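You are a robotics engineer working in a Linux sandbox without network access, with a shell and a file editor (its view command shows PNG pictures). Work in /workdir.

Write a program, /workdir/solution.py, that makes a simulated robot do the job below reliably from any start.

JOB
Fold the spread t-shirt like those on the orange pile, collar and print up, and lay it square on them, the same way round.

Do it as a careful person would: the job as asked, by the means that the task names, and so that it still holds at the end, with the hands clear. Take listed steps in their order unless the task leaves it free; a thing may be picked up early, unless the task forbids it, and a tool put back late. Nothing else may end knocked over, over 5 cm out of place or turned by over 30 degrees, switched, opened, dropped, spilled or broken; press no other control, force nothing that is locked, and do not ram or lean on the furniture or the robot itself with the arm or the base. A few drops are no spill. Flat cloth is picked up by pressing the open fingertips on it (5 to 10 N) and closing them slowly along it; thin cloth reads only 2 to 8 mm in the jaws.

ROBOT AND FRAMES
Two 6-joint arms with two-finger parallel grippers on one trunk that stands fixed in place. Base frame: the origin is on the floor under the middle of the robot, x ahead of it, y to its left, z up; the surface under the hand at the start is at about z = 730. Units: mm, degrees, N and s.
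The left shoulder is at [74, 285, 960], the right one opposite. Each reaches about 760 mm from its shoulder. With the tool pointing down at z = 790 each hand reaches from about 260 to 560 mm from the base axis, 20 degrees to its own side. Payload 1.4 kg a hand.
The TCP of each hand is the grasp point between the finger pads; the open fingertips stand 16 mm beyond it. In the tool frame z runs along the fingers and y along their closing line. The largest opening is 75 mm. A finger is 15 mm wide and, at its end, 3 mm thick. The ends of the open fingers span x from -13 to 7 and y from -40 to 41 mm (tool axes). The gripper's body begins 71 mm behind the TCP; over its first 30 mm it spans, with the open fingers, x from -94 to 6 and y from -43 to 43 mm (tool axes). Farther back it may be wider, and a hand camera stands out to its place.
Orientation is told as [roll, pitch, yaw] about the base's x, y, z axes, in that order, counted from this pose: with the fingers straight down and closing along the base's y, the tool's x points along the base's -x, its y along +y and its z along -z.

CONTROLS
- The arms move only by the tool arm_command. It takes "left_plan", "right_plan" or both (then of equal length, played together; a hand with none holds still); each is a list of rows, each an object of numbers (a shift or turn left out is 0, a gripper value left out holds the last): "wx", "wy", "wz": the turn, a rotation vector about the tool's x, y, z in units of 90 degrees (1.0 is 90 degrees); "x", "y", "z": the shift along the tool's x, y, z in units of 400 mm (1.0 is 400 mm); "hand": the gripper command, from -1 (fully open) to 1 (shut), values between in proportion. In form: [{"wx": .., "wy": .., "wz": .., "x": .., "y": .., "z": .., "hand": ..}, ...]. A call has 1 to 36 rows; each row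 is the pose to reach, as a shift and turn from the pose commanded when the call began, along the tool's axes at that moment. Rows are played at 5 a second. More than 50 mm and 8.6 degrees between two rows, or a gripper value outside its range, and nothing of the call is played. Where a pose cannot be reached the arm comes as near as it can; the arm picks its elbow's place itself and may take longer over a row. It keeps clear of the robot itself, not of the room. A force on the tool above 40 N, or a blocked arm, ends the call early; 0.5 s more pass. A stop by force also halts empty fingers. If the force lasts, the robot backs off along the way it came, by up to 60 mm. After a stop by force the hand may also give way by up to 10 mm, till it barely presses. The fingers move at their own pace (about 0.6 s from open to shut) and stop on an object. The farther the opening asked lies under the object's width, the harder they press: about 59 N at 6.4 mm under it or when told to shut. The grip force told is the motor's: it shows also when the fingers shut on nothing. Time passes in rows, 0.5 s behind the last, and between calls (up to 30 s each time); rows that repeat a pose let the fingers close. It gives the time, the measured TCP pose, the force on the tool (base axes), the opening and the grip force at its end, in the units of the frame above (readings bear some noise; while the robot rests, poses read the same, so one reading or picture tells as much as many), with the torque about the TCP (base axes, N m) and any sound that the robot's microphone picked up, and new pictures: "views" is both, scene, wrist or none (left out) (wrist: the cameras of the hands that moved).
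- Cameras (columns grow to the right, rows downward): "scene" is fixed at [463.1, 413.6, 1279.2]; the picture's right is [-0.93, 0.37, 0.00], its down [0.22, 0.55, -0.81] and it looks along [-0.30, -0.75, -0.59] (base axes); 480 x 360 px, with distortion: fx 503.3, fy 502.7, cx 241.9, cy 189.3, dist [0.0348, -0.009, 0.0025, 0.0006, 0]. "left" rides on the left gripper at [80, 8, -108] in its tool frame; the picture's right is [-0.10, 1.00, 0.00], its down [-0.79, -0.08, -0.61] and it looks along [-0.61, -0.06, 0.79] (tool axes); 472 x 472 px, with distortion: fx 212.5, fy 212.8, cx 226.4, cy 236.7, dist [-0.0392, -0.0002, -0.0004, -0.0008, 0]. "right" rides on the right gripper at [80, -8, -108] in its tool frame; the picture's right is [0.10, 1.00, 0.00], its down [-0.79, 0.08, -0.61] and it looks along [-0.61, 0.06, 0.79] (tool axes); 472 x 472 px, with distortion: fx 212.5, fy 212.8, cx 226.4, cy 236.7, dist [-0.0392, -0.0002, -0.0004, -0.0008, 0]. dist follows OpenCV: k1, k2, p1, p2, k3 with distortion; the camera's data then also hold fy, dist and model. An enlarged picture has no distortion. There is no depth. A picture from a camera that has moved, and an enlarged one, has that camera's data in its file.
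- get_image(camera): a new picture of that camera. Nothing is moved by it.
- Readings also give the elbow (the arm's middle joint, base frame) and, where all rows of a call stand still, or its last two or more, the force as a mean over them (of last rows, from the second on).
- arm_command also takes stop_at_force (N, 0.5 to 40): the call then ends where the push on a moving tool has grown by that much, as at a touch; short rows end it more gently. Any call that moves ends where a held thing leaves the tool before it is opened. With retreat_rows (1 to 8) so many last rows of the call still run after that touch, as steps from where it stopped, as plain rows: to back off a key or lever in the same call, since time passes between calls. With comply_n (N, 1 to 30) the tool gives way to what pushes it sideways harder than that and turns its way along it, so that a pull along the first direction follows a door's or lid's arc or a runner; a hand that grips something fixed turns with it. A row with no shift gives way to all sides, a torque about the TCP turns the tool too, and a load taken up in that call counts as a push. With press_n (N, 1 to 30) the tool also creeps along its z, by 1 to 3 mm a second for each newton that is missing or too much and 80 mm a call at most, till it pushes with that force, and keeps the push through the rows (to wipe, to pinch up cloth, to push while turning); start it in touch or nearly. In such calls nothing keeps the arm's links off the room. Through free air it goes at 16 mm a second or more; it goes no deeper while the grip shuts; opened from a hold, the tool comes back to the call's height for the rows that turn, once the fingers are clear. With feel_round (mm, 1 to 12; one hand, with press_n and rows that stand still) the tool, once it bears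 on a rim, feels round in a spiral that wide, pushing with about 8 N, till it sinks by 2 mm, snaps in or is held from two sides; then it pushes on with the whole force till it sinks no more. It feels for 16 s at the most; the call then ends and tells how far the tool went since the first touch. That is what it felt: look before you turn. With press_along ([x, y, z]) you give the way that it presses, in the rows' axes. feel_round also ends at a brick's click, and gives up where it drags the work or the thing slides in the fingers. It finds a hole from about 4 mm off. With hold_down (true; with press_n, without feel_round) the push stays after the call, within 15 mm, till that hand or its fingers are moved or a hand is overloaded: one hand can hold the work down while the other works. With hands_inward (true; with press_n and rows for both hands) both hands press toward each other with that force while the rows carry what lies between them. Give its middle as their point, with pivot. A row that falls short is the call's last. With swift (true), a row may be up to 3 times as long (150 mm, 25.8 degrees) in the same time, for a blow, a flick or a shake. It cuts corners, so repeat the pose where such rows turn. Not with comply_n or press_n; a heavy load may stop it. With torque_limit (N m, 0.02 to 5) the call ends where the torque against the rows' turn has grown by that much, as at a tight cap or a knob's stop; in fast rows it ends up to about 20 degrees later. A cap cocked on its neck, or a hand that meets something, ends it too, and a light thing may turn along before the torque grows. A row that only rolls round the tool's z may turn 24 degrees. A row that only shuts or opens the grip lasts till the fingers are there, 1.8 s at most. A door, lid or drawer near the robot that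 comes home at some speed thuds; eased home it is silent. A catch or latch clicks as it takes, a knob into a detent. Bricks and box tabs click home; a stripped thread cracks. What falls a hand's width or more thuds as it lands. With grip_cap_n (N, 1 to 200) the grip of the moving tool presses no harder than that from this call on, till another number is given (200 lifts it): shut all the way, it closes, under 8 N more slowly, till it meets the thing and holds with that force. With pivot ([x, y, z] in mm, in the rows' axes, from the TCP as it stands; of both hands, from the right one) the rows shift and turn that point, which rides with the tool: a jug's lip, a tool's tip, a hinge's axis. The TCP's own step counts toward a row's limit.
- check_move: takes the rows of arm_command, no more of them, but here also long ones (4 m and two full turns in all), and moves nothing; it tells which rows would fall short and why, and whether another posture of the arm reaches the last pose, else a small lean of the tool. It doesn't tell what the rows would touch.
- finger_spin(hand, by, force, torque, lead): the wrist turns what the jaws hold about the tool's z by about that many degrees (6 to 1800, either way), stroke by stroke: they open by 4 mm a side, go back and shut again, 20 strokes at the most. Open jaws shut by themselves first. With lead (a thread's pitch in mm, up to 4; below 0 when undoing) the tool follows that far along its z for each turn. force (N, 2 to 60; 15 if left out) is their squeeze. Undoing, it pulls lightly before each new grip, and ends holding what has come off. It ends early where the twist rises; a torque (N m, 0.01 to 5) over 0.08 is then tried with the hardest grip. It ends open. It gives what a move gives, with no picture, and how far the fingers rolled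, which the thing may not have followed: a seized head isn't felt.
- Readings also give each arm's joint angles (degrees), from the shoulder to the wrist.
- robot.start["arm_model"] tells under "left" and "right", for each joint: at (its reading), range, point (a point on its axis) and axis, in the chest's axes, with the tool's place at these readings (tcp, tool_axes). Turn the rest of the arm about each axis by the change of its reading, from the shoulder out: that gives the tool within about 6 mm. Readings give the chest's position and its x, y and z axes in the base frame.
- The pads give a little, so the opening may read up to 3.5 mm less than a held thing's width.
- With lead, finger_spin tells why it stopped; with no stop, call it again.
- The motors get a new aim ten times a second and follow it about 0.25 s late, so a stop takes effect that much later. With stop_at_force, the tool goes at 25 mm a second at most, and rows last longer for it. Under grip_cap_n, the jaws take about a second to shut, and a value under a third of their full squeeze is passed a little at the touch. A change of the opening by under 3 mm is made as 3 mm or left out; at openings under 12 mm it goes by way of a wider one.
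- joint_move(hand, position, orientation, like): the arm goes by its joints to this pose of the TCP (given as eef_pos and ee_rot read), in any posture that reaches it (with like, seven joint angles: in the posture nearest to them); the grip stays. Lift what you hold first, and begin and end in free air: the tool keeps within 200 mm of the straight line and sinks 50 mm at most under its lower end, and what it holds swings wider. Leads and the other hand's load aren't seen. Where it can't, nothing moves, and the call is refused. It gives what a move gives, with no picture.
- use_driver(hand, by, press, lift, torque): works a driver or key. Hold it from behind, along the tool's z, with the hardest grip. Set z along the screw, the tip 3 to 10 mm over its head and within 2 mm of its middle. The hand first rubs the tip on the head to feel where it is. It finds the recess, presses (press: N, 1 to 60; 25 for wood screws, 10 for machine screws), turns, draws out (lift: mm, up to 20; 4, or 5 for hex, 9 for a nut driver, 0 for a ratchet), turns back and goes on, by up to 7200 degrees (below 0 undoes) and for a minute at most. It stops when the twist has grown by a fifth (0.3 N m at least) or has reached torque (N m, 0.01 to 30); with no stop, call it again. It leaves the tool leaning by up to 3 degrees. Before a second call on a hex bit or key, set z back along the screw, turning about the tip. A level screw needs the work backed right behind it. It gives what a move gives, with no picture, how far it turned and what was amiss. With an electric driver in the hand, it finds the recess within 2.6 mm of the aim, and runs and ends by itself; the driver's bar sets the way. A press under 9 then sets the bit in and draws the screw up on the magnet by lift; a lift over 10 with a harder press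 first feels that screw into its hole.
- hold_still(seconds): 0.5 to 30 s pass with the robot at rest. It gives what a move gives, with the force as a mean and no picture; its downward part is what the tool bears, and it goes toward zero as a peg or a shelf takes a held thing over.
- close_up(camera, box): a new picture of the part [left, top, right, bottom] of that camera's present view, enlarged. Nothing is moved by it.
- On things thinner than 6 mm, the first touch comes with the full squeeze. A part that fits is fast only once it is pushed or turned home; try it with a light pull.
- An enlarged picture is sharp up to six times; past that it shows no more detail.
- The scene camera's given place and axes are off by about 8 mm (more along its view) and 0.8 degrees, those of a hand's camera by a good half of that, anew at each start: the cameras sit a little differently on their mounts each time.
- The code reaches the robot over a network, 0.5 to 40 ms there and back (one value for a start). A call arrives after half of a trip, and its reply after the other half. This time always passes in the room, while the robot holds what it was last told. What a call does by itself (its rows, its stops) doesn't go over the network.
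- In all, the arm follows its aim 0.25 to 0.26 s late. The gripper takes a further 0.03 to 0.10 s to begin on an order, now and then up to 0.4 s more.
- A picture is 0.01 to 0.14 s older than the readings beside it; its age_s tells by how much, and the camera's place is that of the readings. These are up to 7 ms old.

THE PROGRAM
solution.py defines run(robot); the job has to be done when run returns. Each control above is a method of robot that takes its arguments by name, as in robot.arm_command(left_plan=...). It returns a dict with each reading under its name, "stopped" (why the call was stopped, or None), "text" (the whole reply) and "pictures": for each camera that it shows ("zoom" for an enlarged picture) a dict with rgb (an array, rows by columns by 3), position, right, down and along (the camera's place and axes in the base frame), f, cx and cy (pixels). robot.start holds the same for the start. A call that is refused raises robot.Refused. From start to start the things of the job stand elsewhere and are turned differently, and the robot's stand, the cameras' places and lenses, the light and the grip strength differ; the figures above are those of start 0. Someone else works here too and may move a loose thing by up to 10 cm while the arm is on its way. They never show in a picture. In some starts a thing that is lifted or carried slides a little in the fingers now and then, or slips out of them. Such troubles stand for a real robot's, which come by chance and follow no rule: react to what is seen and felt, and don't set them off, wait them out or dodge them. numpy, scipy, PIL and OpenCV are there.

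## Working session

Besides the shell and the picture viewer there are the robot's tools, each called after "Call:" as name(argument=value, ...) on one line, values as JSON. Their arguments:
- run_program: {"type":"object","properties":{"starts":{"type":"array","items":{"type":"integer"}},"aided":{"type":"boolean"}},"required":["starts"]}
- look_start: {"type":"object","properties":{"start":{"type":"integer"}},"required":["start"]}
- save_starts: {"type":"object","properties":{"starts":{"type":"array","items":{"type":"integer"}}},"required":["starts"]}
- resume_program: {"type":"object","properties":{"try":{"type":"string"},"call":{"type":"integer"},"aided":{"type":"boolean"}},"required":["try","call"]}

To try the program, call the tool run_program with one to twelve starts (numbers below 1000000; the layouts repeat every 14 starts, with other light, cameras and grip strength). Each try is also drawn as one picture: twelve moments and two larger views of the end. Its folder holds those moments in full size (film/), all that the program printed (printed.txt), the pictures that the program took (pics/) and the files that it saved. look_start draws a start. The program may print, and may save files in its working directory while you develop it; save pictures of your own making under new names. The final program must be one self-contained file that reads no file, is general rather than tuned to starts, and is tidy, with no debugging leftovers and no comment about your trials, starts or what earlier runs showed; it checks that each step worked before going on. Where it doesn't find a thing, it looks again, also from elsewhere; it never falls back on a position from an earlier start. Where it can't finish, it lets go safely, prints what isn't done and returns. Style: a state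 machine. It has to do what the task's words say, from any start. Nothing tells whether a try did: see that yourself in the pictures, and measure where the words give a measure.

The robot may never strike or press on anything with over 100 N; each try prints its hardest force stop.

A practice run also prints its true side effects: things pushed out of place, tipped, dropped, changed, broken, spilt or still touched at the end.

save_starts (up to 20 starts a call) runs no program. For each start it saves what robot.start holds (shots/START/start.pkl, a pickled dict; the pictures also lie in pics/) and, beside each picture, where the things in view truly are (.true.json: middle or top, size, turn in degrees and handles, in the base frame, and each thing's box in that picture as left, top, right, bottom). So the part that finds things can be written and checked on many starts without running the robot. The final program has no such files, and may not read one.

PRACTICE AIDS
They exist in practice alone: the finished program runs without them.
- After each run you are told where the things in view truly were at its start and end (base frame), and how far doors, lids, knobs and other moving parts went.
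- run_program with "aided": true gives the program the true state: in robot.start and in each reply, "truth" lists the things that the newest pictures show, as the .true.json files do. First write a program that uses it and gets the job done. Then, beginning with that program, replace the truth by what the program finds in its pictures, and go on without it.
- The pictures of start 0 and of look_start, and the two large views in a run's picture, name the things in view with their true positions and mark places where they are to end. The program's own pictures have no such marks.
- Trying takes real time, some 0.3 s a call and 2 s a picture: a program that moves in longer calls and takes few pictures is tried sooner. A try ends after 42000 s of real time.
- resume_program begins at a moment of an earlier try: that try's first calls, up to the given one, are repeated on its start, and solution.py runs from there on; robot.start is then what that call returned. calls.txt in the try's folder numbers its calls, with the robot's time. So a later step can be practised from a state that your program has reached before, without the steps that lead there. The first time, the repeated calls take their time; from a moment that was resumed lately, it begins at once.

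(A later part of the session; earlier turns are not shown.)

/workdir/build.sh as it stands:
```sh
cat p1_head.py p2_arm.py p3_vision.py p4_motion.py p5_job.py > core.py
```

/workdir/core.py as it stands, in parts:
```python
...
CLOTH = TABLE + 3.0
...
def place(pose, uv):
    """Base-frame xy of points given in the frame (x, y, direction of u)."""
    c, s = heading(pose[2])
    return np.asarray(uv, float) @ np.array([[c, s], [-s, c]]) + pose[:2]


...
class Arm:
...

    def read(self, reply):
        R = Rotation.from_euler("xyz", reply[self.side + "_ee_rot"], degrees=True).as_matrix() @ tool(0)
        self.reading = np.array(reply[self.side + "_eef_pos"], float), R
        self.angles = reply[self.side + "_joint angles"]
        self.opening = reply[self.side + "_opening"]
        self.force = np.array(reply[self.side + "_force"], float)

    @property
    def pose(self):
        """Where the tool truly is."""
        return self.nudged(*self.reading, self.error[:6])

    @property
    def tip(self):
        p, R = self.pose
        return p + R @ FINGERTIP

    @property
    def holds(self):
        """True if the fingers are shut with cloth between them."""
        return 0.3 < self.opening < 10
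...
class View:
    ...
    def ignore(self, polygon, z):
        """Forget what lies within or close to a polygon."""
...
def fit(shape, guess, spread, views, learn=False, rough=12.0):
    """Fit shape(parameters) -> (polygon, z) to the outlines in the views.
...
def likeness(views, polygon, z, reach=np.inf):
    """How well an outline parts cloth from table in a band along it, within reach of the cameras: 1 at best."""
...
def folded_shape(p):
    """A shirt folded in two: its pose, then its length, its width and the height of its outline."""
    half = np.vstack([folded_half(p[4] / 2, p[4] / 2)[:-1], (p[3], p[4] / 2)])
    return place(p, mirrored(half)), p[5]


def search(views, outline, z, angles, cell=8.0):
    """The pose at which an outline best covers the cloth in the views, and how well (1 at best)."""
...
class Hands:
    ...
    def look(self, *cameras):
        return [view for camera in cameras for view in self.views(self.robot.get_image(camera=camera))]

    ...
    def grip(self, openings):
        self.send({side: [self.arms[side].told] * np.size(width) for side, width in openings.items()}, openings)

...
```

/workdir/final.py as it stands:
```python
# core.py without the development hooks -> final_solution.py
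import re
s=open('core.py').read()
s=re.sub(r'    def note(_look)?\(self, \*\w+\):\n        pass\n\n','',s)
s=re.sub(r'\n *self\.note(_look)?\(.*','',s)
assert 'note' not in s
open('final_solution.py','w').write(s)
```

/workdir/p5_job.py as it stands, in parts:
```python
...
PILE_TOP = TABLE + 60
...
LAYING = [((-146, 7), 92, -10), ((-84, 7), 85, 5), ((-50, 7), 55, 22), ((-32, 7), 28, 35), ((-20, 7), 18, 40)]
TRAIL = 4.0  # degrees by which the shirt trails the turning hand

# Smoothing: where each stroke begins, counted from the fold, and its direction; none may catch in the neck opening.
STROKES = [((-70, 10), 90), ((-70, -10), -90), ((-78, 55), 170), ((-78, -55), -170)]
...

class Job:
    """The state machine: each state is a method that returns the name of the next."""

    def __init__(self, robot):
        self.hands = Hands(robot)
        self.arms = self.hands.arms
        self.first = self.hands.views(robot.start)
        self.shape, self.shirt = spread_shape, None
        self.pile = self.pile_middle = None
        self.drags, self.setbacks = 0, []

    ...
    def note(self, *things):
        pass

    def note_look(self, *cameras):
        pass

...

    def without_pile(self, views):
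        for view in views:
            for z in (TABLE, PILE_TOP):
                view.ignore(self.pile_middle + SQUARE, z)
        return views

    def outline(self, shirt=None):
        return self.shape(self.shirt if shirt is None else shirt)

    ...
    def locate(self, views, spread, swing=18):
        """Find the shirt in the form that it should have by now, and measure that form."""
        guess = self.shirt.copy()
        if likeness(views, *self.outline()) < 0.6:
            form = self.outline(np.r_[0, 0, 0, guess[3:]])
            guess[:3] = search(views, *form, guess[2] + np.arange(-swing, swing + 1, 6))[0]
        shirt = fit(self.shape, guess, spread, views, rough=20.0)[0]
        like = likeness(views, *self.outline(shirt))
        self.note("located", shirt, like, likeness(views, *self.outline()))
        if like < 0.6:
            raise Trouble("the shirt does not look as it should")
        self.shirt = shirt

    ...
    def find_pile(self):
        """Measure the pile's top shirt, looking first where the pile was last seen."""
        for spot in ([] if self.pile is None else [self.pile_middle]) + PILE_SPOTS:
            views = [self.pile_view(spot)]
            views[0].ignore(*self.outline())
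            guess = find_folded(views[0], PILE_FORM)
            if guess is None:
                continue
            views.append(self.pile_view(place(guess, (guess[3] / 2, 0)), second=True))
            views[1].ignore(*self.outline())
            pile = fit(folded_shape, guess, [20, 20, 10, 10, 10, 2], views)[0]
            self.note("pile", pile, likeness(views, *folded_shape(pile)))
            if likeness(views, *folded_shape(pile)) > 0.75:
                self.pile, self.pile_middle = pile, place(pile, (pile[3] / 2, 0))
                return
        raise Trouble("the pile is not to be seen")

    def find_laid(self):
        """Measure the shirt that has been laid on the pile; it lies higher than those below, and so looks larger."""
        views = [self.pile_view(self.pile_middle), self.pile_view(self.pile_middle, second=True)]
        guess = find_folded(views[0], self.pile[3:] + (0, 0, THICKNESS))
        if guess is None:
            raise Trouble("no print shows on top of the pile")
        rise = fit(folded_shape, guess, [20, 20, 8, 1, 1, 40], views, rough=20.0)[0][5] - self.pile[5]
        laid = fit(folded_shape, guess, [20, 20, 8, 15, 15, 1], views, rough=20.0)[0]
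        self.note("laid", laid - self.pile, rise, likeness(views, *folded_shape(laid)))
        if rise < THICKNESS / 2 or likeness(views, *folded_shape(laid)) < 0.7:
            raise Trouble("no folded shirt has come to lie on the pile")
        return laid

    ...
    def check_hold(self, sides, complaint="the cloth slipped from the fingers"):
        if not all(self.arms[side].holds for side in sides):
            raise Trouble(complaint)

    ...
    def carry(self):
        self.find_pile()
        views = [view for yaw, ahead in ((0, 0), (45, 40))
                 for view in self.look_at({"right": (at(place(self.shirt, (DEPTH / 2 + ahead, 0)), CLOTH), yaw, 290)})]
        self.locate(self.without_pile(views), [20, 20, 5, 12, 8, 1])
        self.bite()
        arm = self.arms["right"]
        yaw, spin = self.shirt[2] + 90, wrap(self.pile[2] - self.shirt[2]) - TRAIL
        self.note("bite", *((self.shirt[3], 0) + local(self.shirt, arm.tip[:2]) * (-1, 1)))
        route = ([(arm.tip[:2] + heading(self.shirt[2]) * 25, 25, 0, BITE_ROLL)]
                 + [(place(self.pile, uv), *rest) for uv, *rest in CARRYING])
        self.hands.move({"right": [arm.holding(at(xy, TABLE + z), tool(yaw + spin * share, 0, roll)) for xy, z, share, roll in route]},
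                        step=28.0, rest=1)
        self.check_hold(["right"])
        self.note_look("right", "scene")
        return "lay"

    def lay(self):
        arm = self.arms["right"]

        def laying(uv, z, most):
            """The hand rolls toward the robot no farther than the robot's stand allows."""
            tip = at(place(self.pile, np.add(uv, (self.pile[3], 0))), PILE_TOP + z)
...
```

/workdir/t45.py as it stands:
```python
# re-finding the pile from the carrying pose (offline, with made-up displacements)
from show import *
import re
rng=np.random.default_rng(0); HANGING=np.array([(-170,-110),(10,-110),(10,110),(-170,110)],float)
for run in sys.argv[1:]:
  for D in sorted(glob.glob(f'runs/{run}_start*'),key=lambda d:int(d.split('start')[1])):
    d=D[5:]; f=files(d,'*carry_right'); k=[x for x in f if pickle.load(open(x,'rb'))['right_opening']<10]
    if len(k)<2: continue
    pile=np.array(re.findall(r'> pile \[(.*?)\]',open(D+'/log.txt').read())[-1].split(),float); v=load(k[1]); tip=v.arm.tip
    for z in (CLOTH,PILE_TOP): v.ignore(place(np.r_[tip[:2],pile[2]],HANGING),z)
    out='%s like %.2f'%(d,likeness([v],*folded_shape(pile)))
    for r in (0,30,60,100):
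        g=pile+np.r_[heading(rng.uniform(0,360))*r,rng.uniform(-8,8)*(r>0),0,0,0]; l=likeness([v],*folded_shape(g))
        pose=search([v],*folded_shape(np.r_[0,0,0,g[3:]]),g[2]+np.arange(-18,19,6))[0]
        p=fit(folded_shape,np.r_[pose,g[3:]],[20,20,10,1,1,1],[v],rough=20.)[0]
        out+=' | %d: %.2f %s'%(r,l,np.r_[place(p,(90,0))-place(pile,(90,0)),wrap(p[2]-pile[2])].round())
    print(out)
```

```bash
cd /workdir && python - <<'EOF'
s=open('p5_job.py').read()
def rep(a,b):
    global s
    assert s.count(a)==1,(s.count(a),a); s=s.replace(a,b)
rep('''        guess = self.shirt.copy()
        if likeness(views, *self.outline()) < 0.6:
            form = self.outline(np.r_[0, 0, 0, guess[3:]])
            guess[:3] = search(views, *form, guess[2] + np.arange(-swing, swing + 1, 6))[0]
        shirt = fit(self.shape, guess, spread, views, rough=20.0)[0]
        like = likeness(views, *self.outline(shirt))
''','''        shirt, like = find_again(self.shape, self.shirt, spread, views, swing)
''')
rep('''class Job:
''','''def find_again(shape, guess, spread, views, swing=18):
    """Measure a known thing, searching for it if it is not where it was; also tells how well it matches."""
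    if likeness(views, *shape(guess)) < 0.6:
        pose = search(views, *shape(np.r_[0, 0, 0, guess[3:]]), guess[2] + np.arange(-swing, swing + 1, 6))[0]
        guess = np.r_[pose, guess[3:]]
    found = fit(shape, guess, spread, views, rough=20.0)[0]
    return found, likeness(views, *shape(found))


class Job:
''')
rep("        self.pile = self.pile_middle = None\n","        self.pile = None\n")
rep("                self.pile, self.pile_middle = pile, place(pile, (pile[3] / 2, 0))\n","                self.pile = pile\n")
rep('''    def without_pile(self, views):
''','''    @property
    def pile_middle(self):
        return place(self.pile, (self.pile[3] / 2, 0))

    def without_pile(self, views):
''')
rep('''    def find_laid(self):
''','''    def follow_pile(self):
        """Look past the hanging shirt, and measure the pile anew if it has been moved meanwhile."""
        view = self.hands.look("right")[0]
        for z in (CLOTH, PILE_TOP):
            view.ignore(place(np.r_[self.arms["right"].tip[:2], self.pile[2]], HANGING), z)
        self.note("pile in place", likeness([view], *folded_shape(self.pile)))
        if likeness([view], *folded_shape(self.pile)) < 0.8:
            pile, like = find_again(folded_shape, self.pile, [40, 40, 10, 1, 1, 1], [view])
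            if like > 0.9:
                self.pile = pile

    def find_laid(self):
''')
rep('''        self.note_look("right", "scene")
        return "lay"

    def lay(self):
        arm = self.arms["right"]

''','''        return "lay"

    def lay(self):
        arm = self.arms["right"]
        self.follow_pile()

''')
rep('''        self.note_look("right", "scene")
        self.hands.grip({"right": 40.0})
''','''        self.check_hold(["right"])
        self.note_look("right", "scene")
        self.hands.grip({"right": 40.0})
''')
rep("TRAIL = 4.0  # degrees by which the shirt trails the turning hand\n","TRAIL = 4.0  # degrees by which the shirt trails the turning hand\nHANGING = np.array([(-170, -110), (10, -110), (10, 110), (-170, 110)], float)  # what the carried shirt hides, from the grip\n")
open('p5_job.py','w').write(s)
EOF
sh build.sh; python final.py; sed -i 's/^        pose=search.*$/        pass/; s/^        p=fit(folded_shape.*$/        p,lk=find_again(folded_shape,g,[40,40,10,1,1,1],[v]); out+=" (%.2f)"%lk/' t45.py; python t45.py 024 038 | cut -c1-220; timeout 500 python mock.py q | tail -28; grep -h -A1 "> bite" runs/0{23,24,38}_start*/log.txt | grep -o "op [0-9.]*" | sort | uniq -c
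```

```text
024_start30 like 0.98 (0.98) | 0: 0.98 [8. 8. 2.] (0.98) | 30: 0.67 [8. 8. 2.] (0.98) | 60: 0.38 [8. 8. 2.] (0.98) | 100: 0.02 [8. 8. 2.]
024_start87 like 0.98 (1.00) | 0: 0.98 [ 9. 10.  2.] (1.00) | 30: 0.83 [9. 9. 2.] (1.00) | 60: 0.22 [ 9. 10.  2.] (1.00) | 100: 0.18 [ 9. 10.  2.]
024_start88 like 1.00 (1.00) | 0: 1.00 [4. 7. 2.] (1.00) | 30: 0.49 [4. 7. 2.] (1.00) | 60: 0.17 [4. 7. 2.] (1.00) | 100: 0.03 [4. 7. 2.]
024_start89 like 1.00 (1.00) | 0: 1.00 [9. 8. 2.] (1.00) | 30: 0.66 [9. 8. 2.] (1.00) | 60: 0.16 [9. 8. 2.] (1.00) | 100: 0.03 [9. 8. 2.]
024_start90 like 1.00 (1.00) | 0: 1.00 [11.  8.  2.] (1.00) | 30: 0.61 [10.  8.  2.] (1.00) | 60: 0.38 [11.  8.  2.] (1.00) | 100: 0.15 [11.  8.  2.]
024_start91 like 1.00 (1.00) | 0: 1.00 [10.  6.  2.] (1.00) | 30: 0.63 [10.  6.  2.] (1.00) | 60: 0.01 [10.  6.  2.] (1.00) | 100: 0.10 [10.  6.  2.]
024_start92 like 0.98 (0.97) | 0: 0.98 [7. 7. 2.] (0.97) | 30: 0.76 [7. 7. 2.] (0.97) | 60: 0.13 [7. 7. 2.] (0.97) | 100: -0.14 [7. 7. 2.]
024_start93 like 1.00 (1.00) | 0: 1.00 [ 9. 10.  2.] (1.00) | 30: 0.38 [ 9. 10.  2.] (1.00) | 60: -0.09 [ 9. 10.  2.] (1.00) | 100: -0.18 [ 9. 10.  2.]
024_start94 like 1.00 (0.96) | 0: 1.00 [8. 6. 3.] (0.96) | 30: 0.67 [8. 6. 3.] (0.96) | 60: 0.02 [8. 6. 3.] (0.96) | 100: -0.16 [8. 6. 3.]
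024_start95 like 0.99 (0.97) | 0: 0.99 [9. 7. 3.] (0.97) | 30: 0.61 [9. 7. 3.] (0.97) | 60: 0.07 [9. 7. 3.] (0.97) | 100: 0.09 [9. 7. 3.]
024_start96 like 1.00 (1.00) | 0: 1.00 [8. 8. 2.] (1.00) | 30: 0.51 [8. 8. 2.] (1.00) | 60: 0.25 [8. 8. 2.] (1.00) | 100: 0.08 [8. 8. 2.]
024_start97 like 1.00 (1.00) | 0: 1.00 [7. 7. 2.] (1.00) | 30: 0.44 [7. 7. 2.] (1.00) | 60: 0.48 [7. 7. 2.] (1.00) | 100: 0.16 [7. 7. 2.]
038_start112 like 1.00 (1.00) | 0: 1.00 [4. 6. 2.] (1.00) | 30: 0.38 [4. 6. 2.] (1.00) | 60: 0.45 [4. 6. 2.] (1.00) | 100: 0.08 [4. 6. 2.]
038_start113 like 1.00 (1.00) | 0: 1.00 [9. 5. 2.] (1.00) | 30: 0.66 [8. 5. 2.] (1.00) | 60: 0.56 [9. 5. 2.] (1.00) | 100: -0.16 [9. 5. 2.]
038_start114 like 1.00 (1.00) | 0: 1.00 [ 7. 10.  2.] (1.00) | 30: 0.40 [ 7. 10.  2.] (1.00) | 60: 0.48 [ 7. 10.  2.] (1.00) | 100: 0.02 [ 7. 10.  2.]
038_start115 like 1.00 (1.00) | 0: 1.00 [9. 7. 2.] (1.00) | 30: 0.81 [9. 7. 2.] (1.00) | 60: 0.04 [9. 7. 2.] (1.00) | 100: 0.08 [9. 7. 2.]
038_start117 like 1.00 (1.00) | 0: 1.00 [5. 7. 2.] (1.00) | 30: 0.42 [4. 7. 2.] (1.00) | 60: 0.22 [4. 7. 2.] (1.00) | 100: 0.04 [5. 7. 2.]
038_start118 like 1.00 (1.00) | 0: 1.00 [6. 6. 3.] (1.00) | 30: 0.83 [7. 6. 3.] (1.00) | 60: 0.18 [6. 6. 3.] (1.00) | 100: 0.04 [6. 6. 3.]
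038_start119 like 1.00 (1.00) | 0: 1.00 [8. 5. 2.] (1.00) | 30: 0.81 [8. 5. 2.] (1.00) | 60: 0.21 [8. 5. 2.] (1.00) | 100: 0.45 [8. 5. 2.]
038_start120 like 1.00 (1.00) | 0: 1.00 [8. 5. 2.] (1.00) | 30: 0.61 [8. 5. 2.] (1.00) | 60: 0.57 [8. 5. 2.] (1.00) | 100: 0.09 [8. 5. 2.]
038_start121 like 1.00 (1.00) | 0: 1.00 [6. 6. 3.] (1.00) | 30: 0.59 [6. 6. 3.] (1.00) | 60: 0.32 [6. 6. 3.] (1.00) | 100: 0.09 [6. 6. 3.]
038_start122 like 1.00 (0.99) | 0: 1.00 [9. 5. 2.] (0.99) | 30: 0.85 [8. 5. 2.] (0.99) | 60: -0.07 [9. 5. 2.] (0.99) | 100: 0.11 [9. 5. 2.]
038_start123 like 1.00 (1.00) | 0: 1.00 [10.  6.  2.] (1.00) | 30: 0.57 [10.  6.  2.] (1.00) | 60: 0.21 [10.  6.  2.] (1.00) | 100: -0.20 [10.  6.  2.]
Done: the shirt lies on the pile, its size off by 3 mm and its edges by up to 2 mm
0 t=183 calls 118 pics 44 survey:46 shift:160 flip:74 side:53 halve:39 carry:314 lay:536 smooth:536 inspect:533
Done: the shirt lies on the pile, its size off by 3 mm and its edges by up to 2 mm
1 t=194 calls 128 pics 44 survey:62 shift:170 flip:80 side:54 halve:35 carry:307 lay:469 smooth:481 inspect:528
Done: the shirt lies on the pile, its size off by 3 mm and its edges by up to 2 mm
2 t=193 calls 127 pics 44 survey:48 shift:163 flip:84 side:58 halve:35 carry:304 lay:495 smooth:454 inspect:466
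Done: the shirt lies on the pile, its size off by 3 mm and its edges by up to 3 mm
3 t=191 calls 124 pics 44 survey:73 shift:173 flip:75 side:56 halve:38 carry:306 lay:495 smooth:498 inspect:512
Done: the shirt lies on the pile, its size off by 3 mm and its edges by up to 3 mm
4 t=194 calls 126 pics 44 survey:47 shift:163 flip:69 side:54 halve:37 carry:318 lay:494 smooth:499 inspect:533
Done: the shirt lies on the pile, its size off by 3 mm and its edges by up to 2 mm
5 t=190 calls 123 pics 44 survey:74 shift:172 flip:76 side:55 halve:36 carry:307 lay:464 smooth:478 inspect:528
Done: the shirt lies on the pile, its size off by 2 mm and its edges by up to 2 mm
6 t=193 calls 126 pics 44 survey:82 shift:174 flip:56 side:57 halve:37 carry:300 lay:496 smooth:500 inspect:513
Done: the shirt lies on the pile, its size off by 3 mm and its edges by up to 2 mm
7 t=194 calls 127 pics 44 survey:54 shift:167 flip:78 side:57 halve:34 carry:308 lay:489 smooth:498 inspect:517
Done: the shirt lies on the pile, its size off by 3 mm and its edges by up to 2 mm
8 t=204 calls 135 pics 47 survey:58 shift:128 flip:76 side:53 halve:33 carry:300 lay:453 smooth:467 inspect:531
Done: the shirt lies on the pile, its size off by 3 mm and its edges by up to 2 mm
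9 t=196 calls 128 pics 44 survey:46 shift:164 flip:86 side:57 halve:32 carry:295 lay:501 smooth:506 inspect:533
Done: the shirt lies on the pile, its size off by 3 mm and its edges by up to 2 mm
10 t=187 calls 123 pics 44 survey:60 shift:169 flip:81 side:56 halve:32 carry:286 lay:535 smooth:535 inspect:533
Done: the shirt lies on the pile, its size off by 3 mm and its edges by up to 2 mm
11 t=207 calls 137 pics 47 survey:67 shift:170 flip:102 side:54 halve:34 carry:297 lay:456 smooth:471 inspect:528
Done: the shirt lies on the pile, its size off by 2 mm and its edges by up to 2 mm
12 t=195 calls 128 pics 44 survey:43 shift:163 flip:71 side:55 halve:32 carry:299 lay:501 smooth:509 inspect:532
Done: the shirt lies on the pile, its size off by 2 mm and its edges by up to 1 mm
13 t=197 calls 129 pics 44 survey:40 shift:155 flip:81 side:56 halve:32 carry:294 lay:498 smooth:504 inspect:533
      1 op 3.4
      3 op 3.5
      1 op 3.6
      2 op 3.8
      1 op 3.9
      3 op 4.0
      2 op 4.1
      1 op 4.2
      3 op 4.3
      5 op 4.4
      1 op 4.5
      3 op 4.6
      2 op 4.7
      1 op 4.8
      1 op 5.2
      1 op 5.3
      1 op 5.9
      1 op 6.3
      1 op 6.7
```

```bash
cd /workdir && cp final_solution.py solution.py && cp solution.py tmp/sol_048.py && python -c "import solution" && python -m pyflakes solution.py 2>/dev/null; awk 'length>135' solution.py | wc -l
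```

```text
2
```

Call:
run_program(starts=[136,137,138,139,140,141,142,143,144,145,146,147])

```text
start 136: the program ran to its end; ended at 207 s after 160 calls; force stops 0; side effects: none; picture: runs/048_start136/film.png
truly, at the start (base frame, mm): orange t-shirt middle [481.0, -89.0, 732.0], its own corners (two of the hem, then the upper outer ends) [[695.0, -227.0, 732.0], [677.0, 73.0, 732.0], [366.0, 134.0, 733.0], [394.0, -325.0, 733.0]], the middle of its top edge [301.0, -100.0, 732.0], 100% lying open; folded orange t-shirt middle [362.0, -521.0, 781.0], turned -90.0 degrees; folded orange t-shirt middle [368.0, -523.0, 760.0], turned -89.0 degrees; folded orange t-shirt middle [362.0, -518.0, 740.0], turned -91.0 degrees
truly, at the end (base frame, mm): orange t-shirt middle [355.0, -520.0, 802.0], its own corners (two of the hem, then the upper outer ends) [[458.0, -485.0, 804.0], [463.0, -548.0, 799.0], [394.0, -501.0, 796.0], [324.0, -459.0, 799.0]], the middle of its top edge [431.0, -535.0, 797.0], 31% lying open; folded orange t-shirt middle [362.0, -522.0, 781.0], turned -90.0 degrees; folded orange t-shirt middle [368.0, -523.0, 760.0], turned -89.0 degrees; folded orange t-shirt middle [362.0, -518.0, 740.0], turned -91.0 degrees
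Done: the shirt lies on the pile, its size off by 20 mm and its edges by up to 16 mm

start 137: the program ran to its end; ended at 248 s after 189 calls; force stops 0; side effects: none; picture: runs/048_start137/film.png
truly, at the start (base frame, mm): orange t-shirt middle [479.0, 92.0, 732.0], its own corners (two of the hem, then the upper outer ends) [[618.0, -120.0, 732.0], [723.0, 162.0, 732.0], [465.0, 344.0, 733.0], [303.0, -88.0, 733.0]], the middle of its top edge [310.0, 156.0, 732.0], 100% lying open; folded orange t-shirt middle [362.0, -371.0, 781.0], turned -90.0 degrees; folded orange t-shirt middle [368.0, -373.0, 760.0], turned -89.0 degrees; folded orange t-shirt middle [362.0, -368.0, 740.0], turned -91.0 degrees
truly, at the end (base frame, mm): orange t-shirt middle [340.0, -373.0, 802.0], its own corners (two of the hem, then the upper outer ends) [[446.0, -350.0, 802.0], [442.0, -410.0, 798.0], [360.0, -362.0, 796.0], [320.0, -369.0, 796.0]], the middle of its top edge [422.0, -372.0, 797.0], 29% lying open; folded orange t-shirt middle [362.0, -371.0, 781.0], turned -90.0 degrees; folded orange t-shirt middle [368.0, -373.0, 760.0], turned -89.0 degrees; folded orange t-shirt middle [362.0, -368.0, 740.0], turned -91.0 degrees
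Done: the shirt lies on the pile, its size off by 17 mm and its edges by up to 12 mm

start 138: the program ran to its end; ended at 211 s after 158 calls; force stops 0; side effects: none; picture: runs/048_start138/film.png
truly, at the start (base frame, mm): orange t-shirt middle [428.0, 1.0, 732.0], its own corners (two of the hem, then the upper outer ends) [[590.0, -195.0, 732.0], [664.0, 97.0, 732.0], [387.0, 249.0, 733.0], [274.0, -197.0, 733.0]], the middle of its top edge [254.0, 45.0, 732.0], 100% lying open; folded orange t-shirt middle [312.0, -421.0, 781.0], turned -90.0 degrees; folded orange t-shirt middle [318.0, -423.0, 760.0], turned -89.0 degrees; folded orange t-shirt middle [312.0, -418.0, 740.0], turned -91.0 degrees
truly, at the end (base frame, mm): orange t-shirt middle [309.0, -424.0, 802.0], its own corners (two of the hem, then the upper outer ends) [[414.0, -402.0, 801.0], [404.0, -461.0, 798.0], [342.0, -390.0, 808.0], [327.0, -423.0, 796.0]], the middle of its top edge [384.0, -425.0, 796.0], 29% lying open; folded orange t-shirt middle [312.0, -421.0, 781.0], turned -90.0 degrees; folded orange t-shirt middle [318.0, -423.0, 760.0], turned -89.0 degrees; folded orange t-shirt middle [312.0, -418.0, 740.0], turned -91.0 degrees
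Done: the shirt lies on the pile, its size off by 14 mm and its edges by up to 12 mm

start 139: the program ran to its end; ended at 209 s after 153 calls; force stops 0; side effects: none; picture: runs/048_start139/film.png
truly, at the start (base frame, mm): orange t-shirt middle [374.0, -90.0, 732.0], its own corners (two of the hem, then the upper outer ends) [[575.0, -247.0, 732.0], [584.0, 54.0, 732.0], [280.0, 143.0, 733.0], [266.0, -317.0, 733.0]], the middle of its top edge [194.0, -85.0, 732.0], 100% lying open; folded orange t-shirt middle [312.0, -471.0, 781.0], turned -90.0 degrees; folded orange t-shirt middle [318.0, -473.0, 760.0], turned -89.0 degrees; folded orange t-shirt middle [312.0, -468.0, 740.0], turned -91.0 degrees
truly, at the end (base frame, mm): orange t-shirt middle [301.0, -467.0, 802.0], its own corners (two of the hem, then the upper outer ends) [[395.0, -444.0, 801.0], [397.0, -500.0, 799.0], [335.0, -444.0, 801.0], [283.0, -442.0, 800.0]], the middle of its top edge [384.0, -484.0, 797.0], 29% lying open; folded orange t-shirt middle [312.0, -471.0, 781.0], turned -90.0 degrees; folded orange t-shirt middle [318.0, -473.0, 760.0], turned -89.0 degrees; folded orange t-shirt middle [312.0, -468.0, 740.0], turned -91.0 degrees
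Done: the shirt lies on the pile, its size off by 19 mm and its edges by up to 17 mm

start 140: the program ran to its end; ended at 210 s after 151 calls; force stops 0; side effects: none; picture: runs/048_start140/film.png
truly, at the start (base frame, mm): orange t-shirt middle [420.0, -46.0, 732.0], its own corners (two of the hem, then the upper outer ends) [[610.0, -215.0, 732.0], [639.0, 84.0, 733.0], [342.0, 193.0, 733.0], [297.0, -265.0, 733.0]], the middle of its top edge [241.0, -28.0, 732.0], 100% lying open; folded orange t-shirt middle [312.0, -521.0, 781.0], turned -90.0 degrees; folded orange t-shirt middle [318.0, -523.0, 760.0], turned -89.0 degrees; folded orange t-shirt middle [312.0, -518.0, 740.0], turned -91.0 degrees
truly, at the end (base frame, mm): orange t-shirt middle [300.0, -519.0, 803.0], its own corners (two of the hem, then the upper outer ends) [[405.0, -504.0, 810.0], [395.0, -545.0, 805.0], [335.0, -478.0, 803.0], [271.0, -495.0, 797.0]], the middle of its top edge [378.0, -531.0, 797.0], 29% lying open; folded orange t-shirt middle [312.0, -518.0, 781.0], turned -91.0 degrees; folded orange t-shirt middle [319.0, -520.0, 760.0], turned -90.0 degrees; folded orange t-shirt middle [312.0, -514.0, 740.0], turned -93.0 degrees
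Done: the shirt lies on the pile, its size off by 5 mm and its edges by up to 12 mm

start 141: the program ran to its end; ended at 225 s after 159 calls; force stops 0; side effects: none; picture: runs/048_start141/film.png
truly, at the start (base frame, mm): orange t-shirt middle [494.0, 42.0, 732.0], its own corners (two of the hem, then the upper outer ends) [[702.0, -105.0, 732.0], [697.0, 196.0, 732.0], [389.0, 270.0, 733.0], [397.0, -190.0, 733.0]], the middle of its top edge [314.0, 39.0, 732.0], 100% lying open; folded orange t-shirt middle [412.0, -371.0, 781.0], turned -90.0 degrees; folded orange t-shirt middle [418.0, -373.0, 760.0], turned -89.0 degrees; folded orange t-shirt middle [412.0, -368.0, 740.0], turned -91.0 degrees
truly, at the end (base frame, mm): orange t-shirt middle [389.0, -373.0, 802.0], its own corners (two of the hem, then the upper outer ends) [[494.0, -345.0, 806.0], [491.0, -407.0, 798.0], [410.0, -351.0, 806.0], [371.0, -347.0, 796.0]], the middle of its top edge [464.0, -389.0, 796.0], 30% lying open; folded orange t-shirt middle [412.0, -372.0, 781.0], turned -90.0 degrees; folded orange t-shirt middle [418.0, -373.0, 760.0], turned -89.0 degrees; folded orange t-shirt middle [412.0, -368.0, 740.0], turned -91.0 degrees
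Done: the shirt lies on the pile, its size off by 23 mm and its edges by up to 16 mm

start 142: the program ran to its end; ended at 213 s after 159 calls; force stops 0; side effects: none; picture: runs/048_start142/film.png
truly, at the start (base frame, mm): orange t-shirt middle [397.0, 90.0, 732.0], its own corners (two of the hem, then the upper outer ends) [[622.0, -29.0, 732.0], [578.0, 269.0, 732.0], [264.0, 303.0, 733.0], [331.0, -152.0, 733.0]], the middle of its top edge [219.0, 64.0, 732.0], 100% lying open; folded orange t-shirt middle [312.0, -321.0, 781.0], turned -90.0 degrees; folded orange t-shirt middle [319.0, -323.0, 760.0], turned -89.0 degrees; folded orange t-shirt middle [313.0, -318.0, 740.0], turned -91.0 degrees
truly, at the end (base frame, mm): orange t-shirt middle [309.0, -325.0, 802.0], its own corners (two of the hem, then the upper outer ends) [[404.0, -292.0, 802.0], [396.0, -358.0, 798.0], [343.0, -299.0, 805.0], [286.0, -286.0, 801.0]], the middle of its top edge [389.0, -345.0, 796.0], 28% lying open; folded orange t-shirt middle [312.0, -321.0, 781.0], turned -90.0 degrees; folded orange t-shirt middle [319.0, -323.0, 760.0], turned -89.0 degrees; folded orange t-shirt middle [313.0, -318.0, 740.0], turned -91.0 degrees
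Done: the shirt lies on the pile, its size off by 16 mm and its edges by up to 11 mm

start 143: the program ran to its end; ended at 209 s after 155 calls; force stops 0; side effects: none; picture: runs/048_start143/film.png
truly, at the start (base frame, mm): orange t-shirt middle [526.0, 87.0, 732.0], its own corners (two of the hem, then the upper outer ends) [[709.0, -90.0, 732.0], [750.0, 209.0, 732.0], [458.0, 329.0, 733.0], [395.0, -127.0, 733.0]], the middle of its top edge [348.0, 112.0, 732.0], 100% lying open; folded orange t-shirt middle [412.0, -321.0, 781.0], turned -90.0 degrees; folded orange t-shirt middle [418.0, -323.0, 760.0], turned -89.0 degrees; folded orange t-shirt middle [412.0, -318.0, 740.0], turned -91.0 degrees
truly, at the end (base frame, mm): orange t-shirt middle [396.0, -316.0, 803.0], its own corners (two of the hem, then the upper outer ends) [[484.0, -287.0, 798.0], [480.0, -345.0, 803.0], [423.0, -274.0, 813.0], [368.0, -275.0, 801.0]], the middle of its top edge [491.0, -324.0, 796.0], 26% lying open; folded orange t-shirt middle [412.0, -321.0, 781.0], turned -90.0 degrees; folded orange t-shirt middle [418.0, -323.0, 760.0], turned -89.0 degrees; folded orange t-shirt middle [412.0, -318.0, 740.0], turned -91.0 degrees
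Done: the shirt lies on the pile, its size off by 8 mm and its edges by up to 11 mm

start 144: the program ran to its end; ended at 213 s after 154 calls; force stops 0; side effects: none; picture: runs/048_start144/film.png
truly, at the start (base frame, mm): orange t-shirt middle [416.0, -57.0, 732.0], its own corners (two of the hem, then the upper outer ends) [[636.0, -185.0, 732.0], [604.0, 115.0, 733.0], [291.0, 162.0, 733.0], [340.0, -296.0, 733.0]], the middle of its top edge [237.0, -76.0, 732.0], 100% lying open; folded orange t-shirt middle [312.0, -471.0, 781.0], turned -90.0 degrees; folded orange t-shirt middle [318.0, -473.0, 760.0], turned -89.0 degrees; folded orange t-shirt middle [312.0, -468.0, 740.0], turned -91.0 degrees
truly, at the end (base frame, mm): orange t-shirt middle [308.0, -467.0, 802.0], its own corners (two of the hem, then the upper outer ends) [[410.0, -442.0, 806.0], [404.0, -503.0, 798.0], [347.0, -441.0, 803.0], [296.0, -455.0, 796.0]], the middle of its top edge [396.0, -475.0, 798.0], 29% lying open; folded orange t-shirt middle [310.0, -473.0, 781.0], turned -91.0 degrees; folded orange t-shirt middle [317.0, -475.0, 760.0], turned -89.0 degrees; folded orange t-shirt middle [311.0, -469.0, 740.0], turned -92.0 degrees
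Done: the shirt lies on the pile, its size off by 14 mm and its edges by up to 20 mm

start 145: the program ran to its end; ended at 218 s after 155 calls; force stops 0; side effects: none; picture: runs/048_start145/film.png
truly, at the start (base frame, mm): orange t-shirt middle [509.0, 102.0, 732.0], its own corners (two of the hem, then the upper outer ends) [[728.0, -28.0, 732.0], [699.0, 271.0, 732.0], [386.0, 321.0, 733.0], [431.0, -137.0, 733.0]], the middle of its top edge [330.0, 84.0, 732.0], 100% lying open; folded orange t-shirt middle [412.0, -371.0, 781.0], turned -90.0 degrees; folded orange t-shirt middle [419.0, -373.0, 760.0], turned -89.0 degrees; folded orange t-shirt middle [413.0, -368.0, 740.0], turned -91.0 degrees
truly, at the end (base frame, mm): orange t-shirt middle [398.0, -369.0, 802.0], its own corners (two of the hem, then the upper outer ends) [[501.0, -343.0, 801.0], [497.0, -402.0, 800.0], [435.0, -336.0, 802.0], [383.0, -344.0, 796.0]], the middle of its top edge [476.0, -380.0, 797.0], 30% lying open; folded orange t-shirt middle [412.0, -371.0, 781.0], turned -90.0 degrees; folded orange t-shirt middle [418.0, -373.0, 760.0], turned -89.0 degrees; folded orange t-shirt middle [413.0, -368.0, 740.0], turned -91.0 degrees
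Done: the shirt lies on the pile, its size off by 17 mm and its edges by up to 18 mm

start 146: the program ran to its end; ended at 224 s after 171 calls; force stops 0; side effects: none; picture: runs/048_start146/film.png
truly, at the start (base frame, mm): orange t-shirt middle [501.0, 123.0, 732.0], its own corners (two of the hem, then the upper outer ends) [[678.0, -60.0, 732.0], [729.0, 237.0, 732.0], [440.0, 366.0, 733.0], [363.0, -87.0, 733.0]], the middle of its top edge [324.0, 153.0, 732.0], 100% lying open; folded orange t-shirt middle [412.0, -321.0, 781.0], turned -90.0 degrees; folded orange t-shirt middle [418.0, -323.0, 760.0], turned -89.0 degrees; folded orange t-shirt middle [412.0, -318.0, 740.0], turned -91.0 degrees
truly, at the end (base frame, mm): orange t-shirt middle [394.0, -320.0, 802.0], its own corners (two of the hem, then the upper outer ends) [[489.0, -309.0, 803.0], [493.0, -369.0, 801.0], [410.0, -277.0, 815.0], [392.0, -312.0, 797.0]], the middle of its top edge [477.0, -321.0, 804.0], 30% lying open; folded orange t-shirt middle [412.0, -321.0, 781.0], turned -90.0 degrees; folded orange t-shirt middle [418.0, -323.0, 760.0], turned -89.0 degrees; folded orange t-shirt middle [412.0, -318.0, 740.0], turned -91.0 degrees
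Done: the shirt lies on the pile, its size off by 14 mm and its edges by up to 13 mm

start 147: the program ran to its end; ended at 213 s after 157 calls; force stops 0; side effects: none; picture: runs/048_start147/film.png
truly, at the start (base frame, mm): orange t-shirt middle [429.0, 78.0, 732.0], its own corners (two of the hem, then the upper outer ends) [[627.0, -81.0, 732.0], [641.0, 219.0, 732.0], [338.0, 312.0, 733.0], [318.0, -148.0, 733.0]], the middle of its top edge [249.0, 86.0, 732.0], 100% lying open; folded orange t-shirt middle [312.0, -371.0, 781.0], turned -90.0 degrees; folded orange t-shirt middle [318.0, -373.0, 760.0], turned -89.0 degrees; folded orange t-shirt middle [312.0, -368.0, 740.0], turned -91.0 degrees
truly, at the end (base frame, mm): orange t-shirt middle [304.0, -378.0, 802.0], its own corners (two of the hem, then the upper outer ends) [[400.0, -347.0, 804.0], [407.0, -415.0, 799.0], [341.0, -352.0, 801.0], [283.0, -368.0, 797.0]], the middle of its top edge [386.0, -376.0, 800.0], 30% lying open; folded orange t-shirt middle [312.0, -371.0, 781.0], turned -90.0 degrees; folded orange t-shirt middle [318.0, -373.0, 760.0], turned -89.0 degrees; folded orange t-shirt middle [312.0, -368.0, 740.0], turned -91.0 degrees
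Done: the shirt lies on the pile, its size off by 23 mm and its edges by up to 17 mm
```

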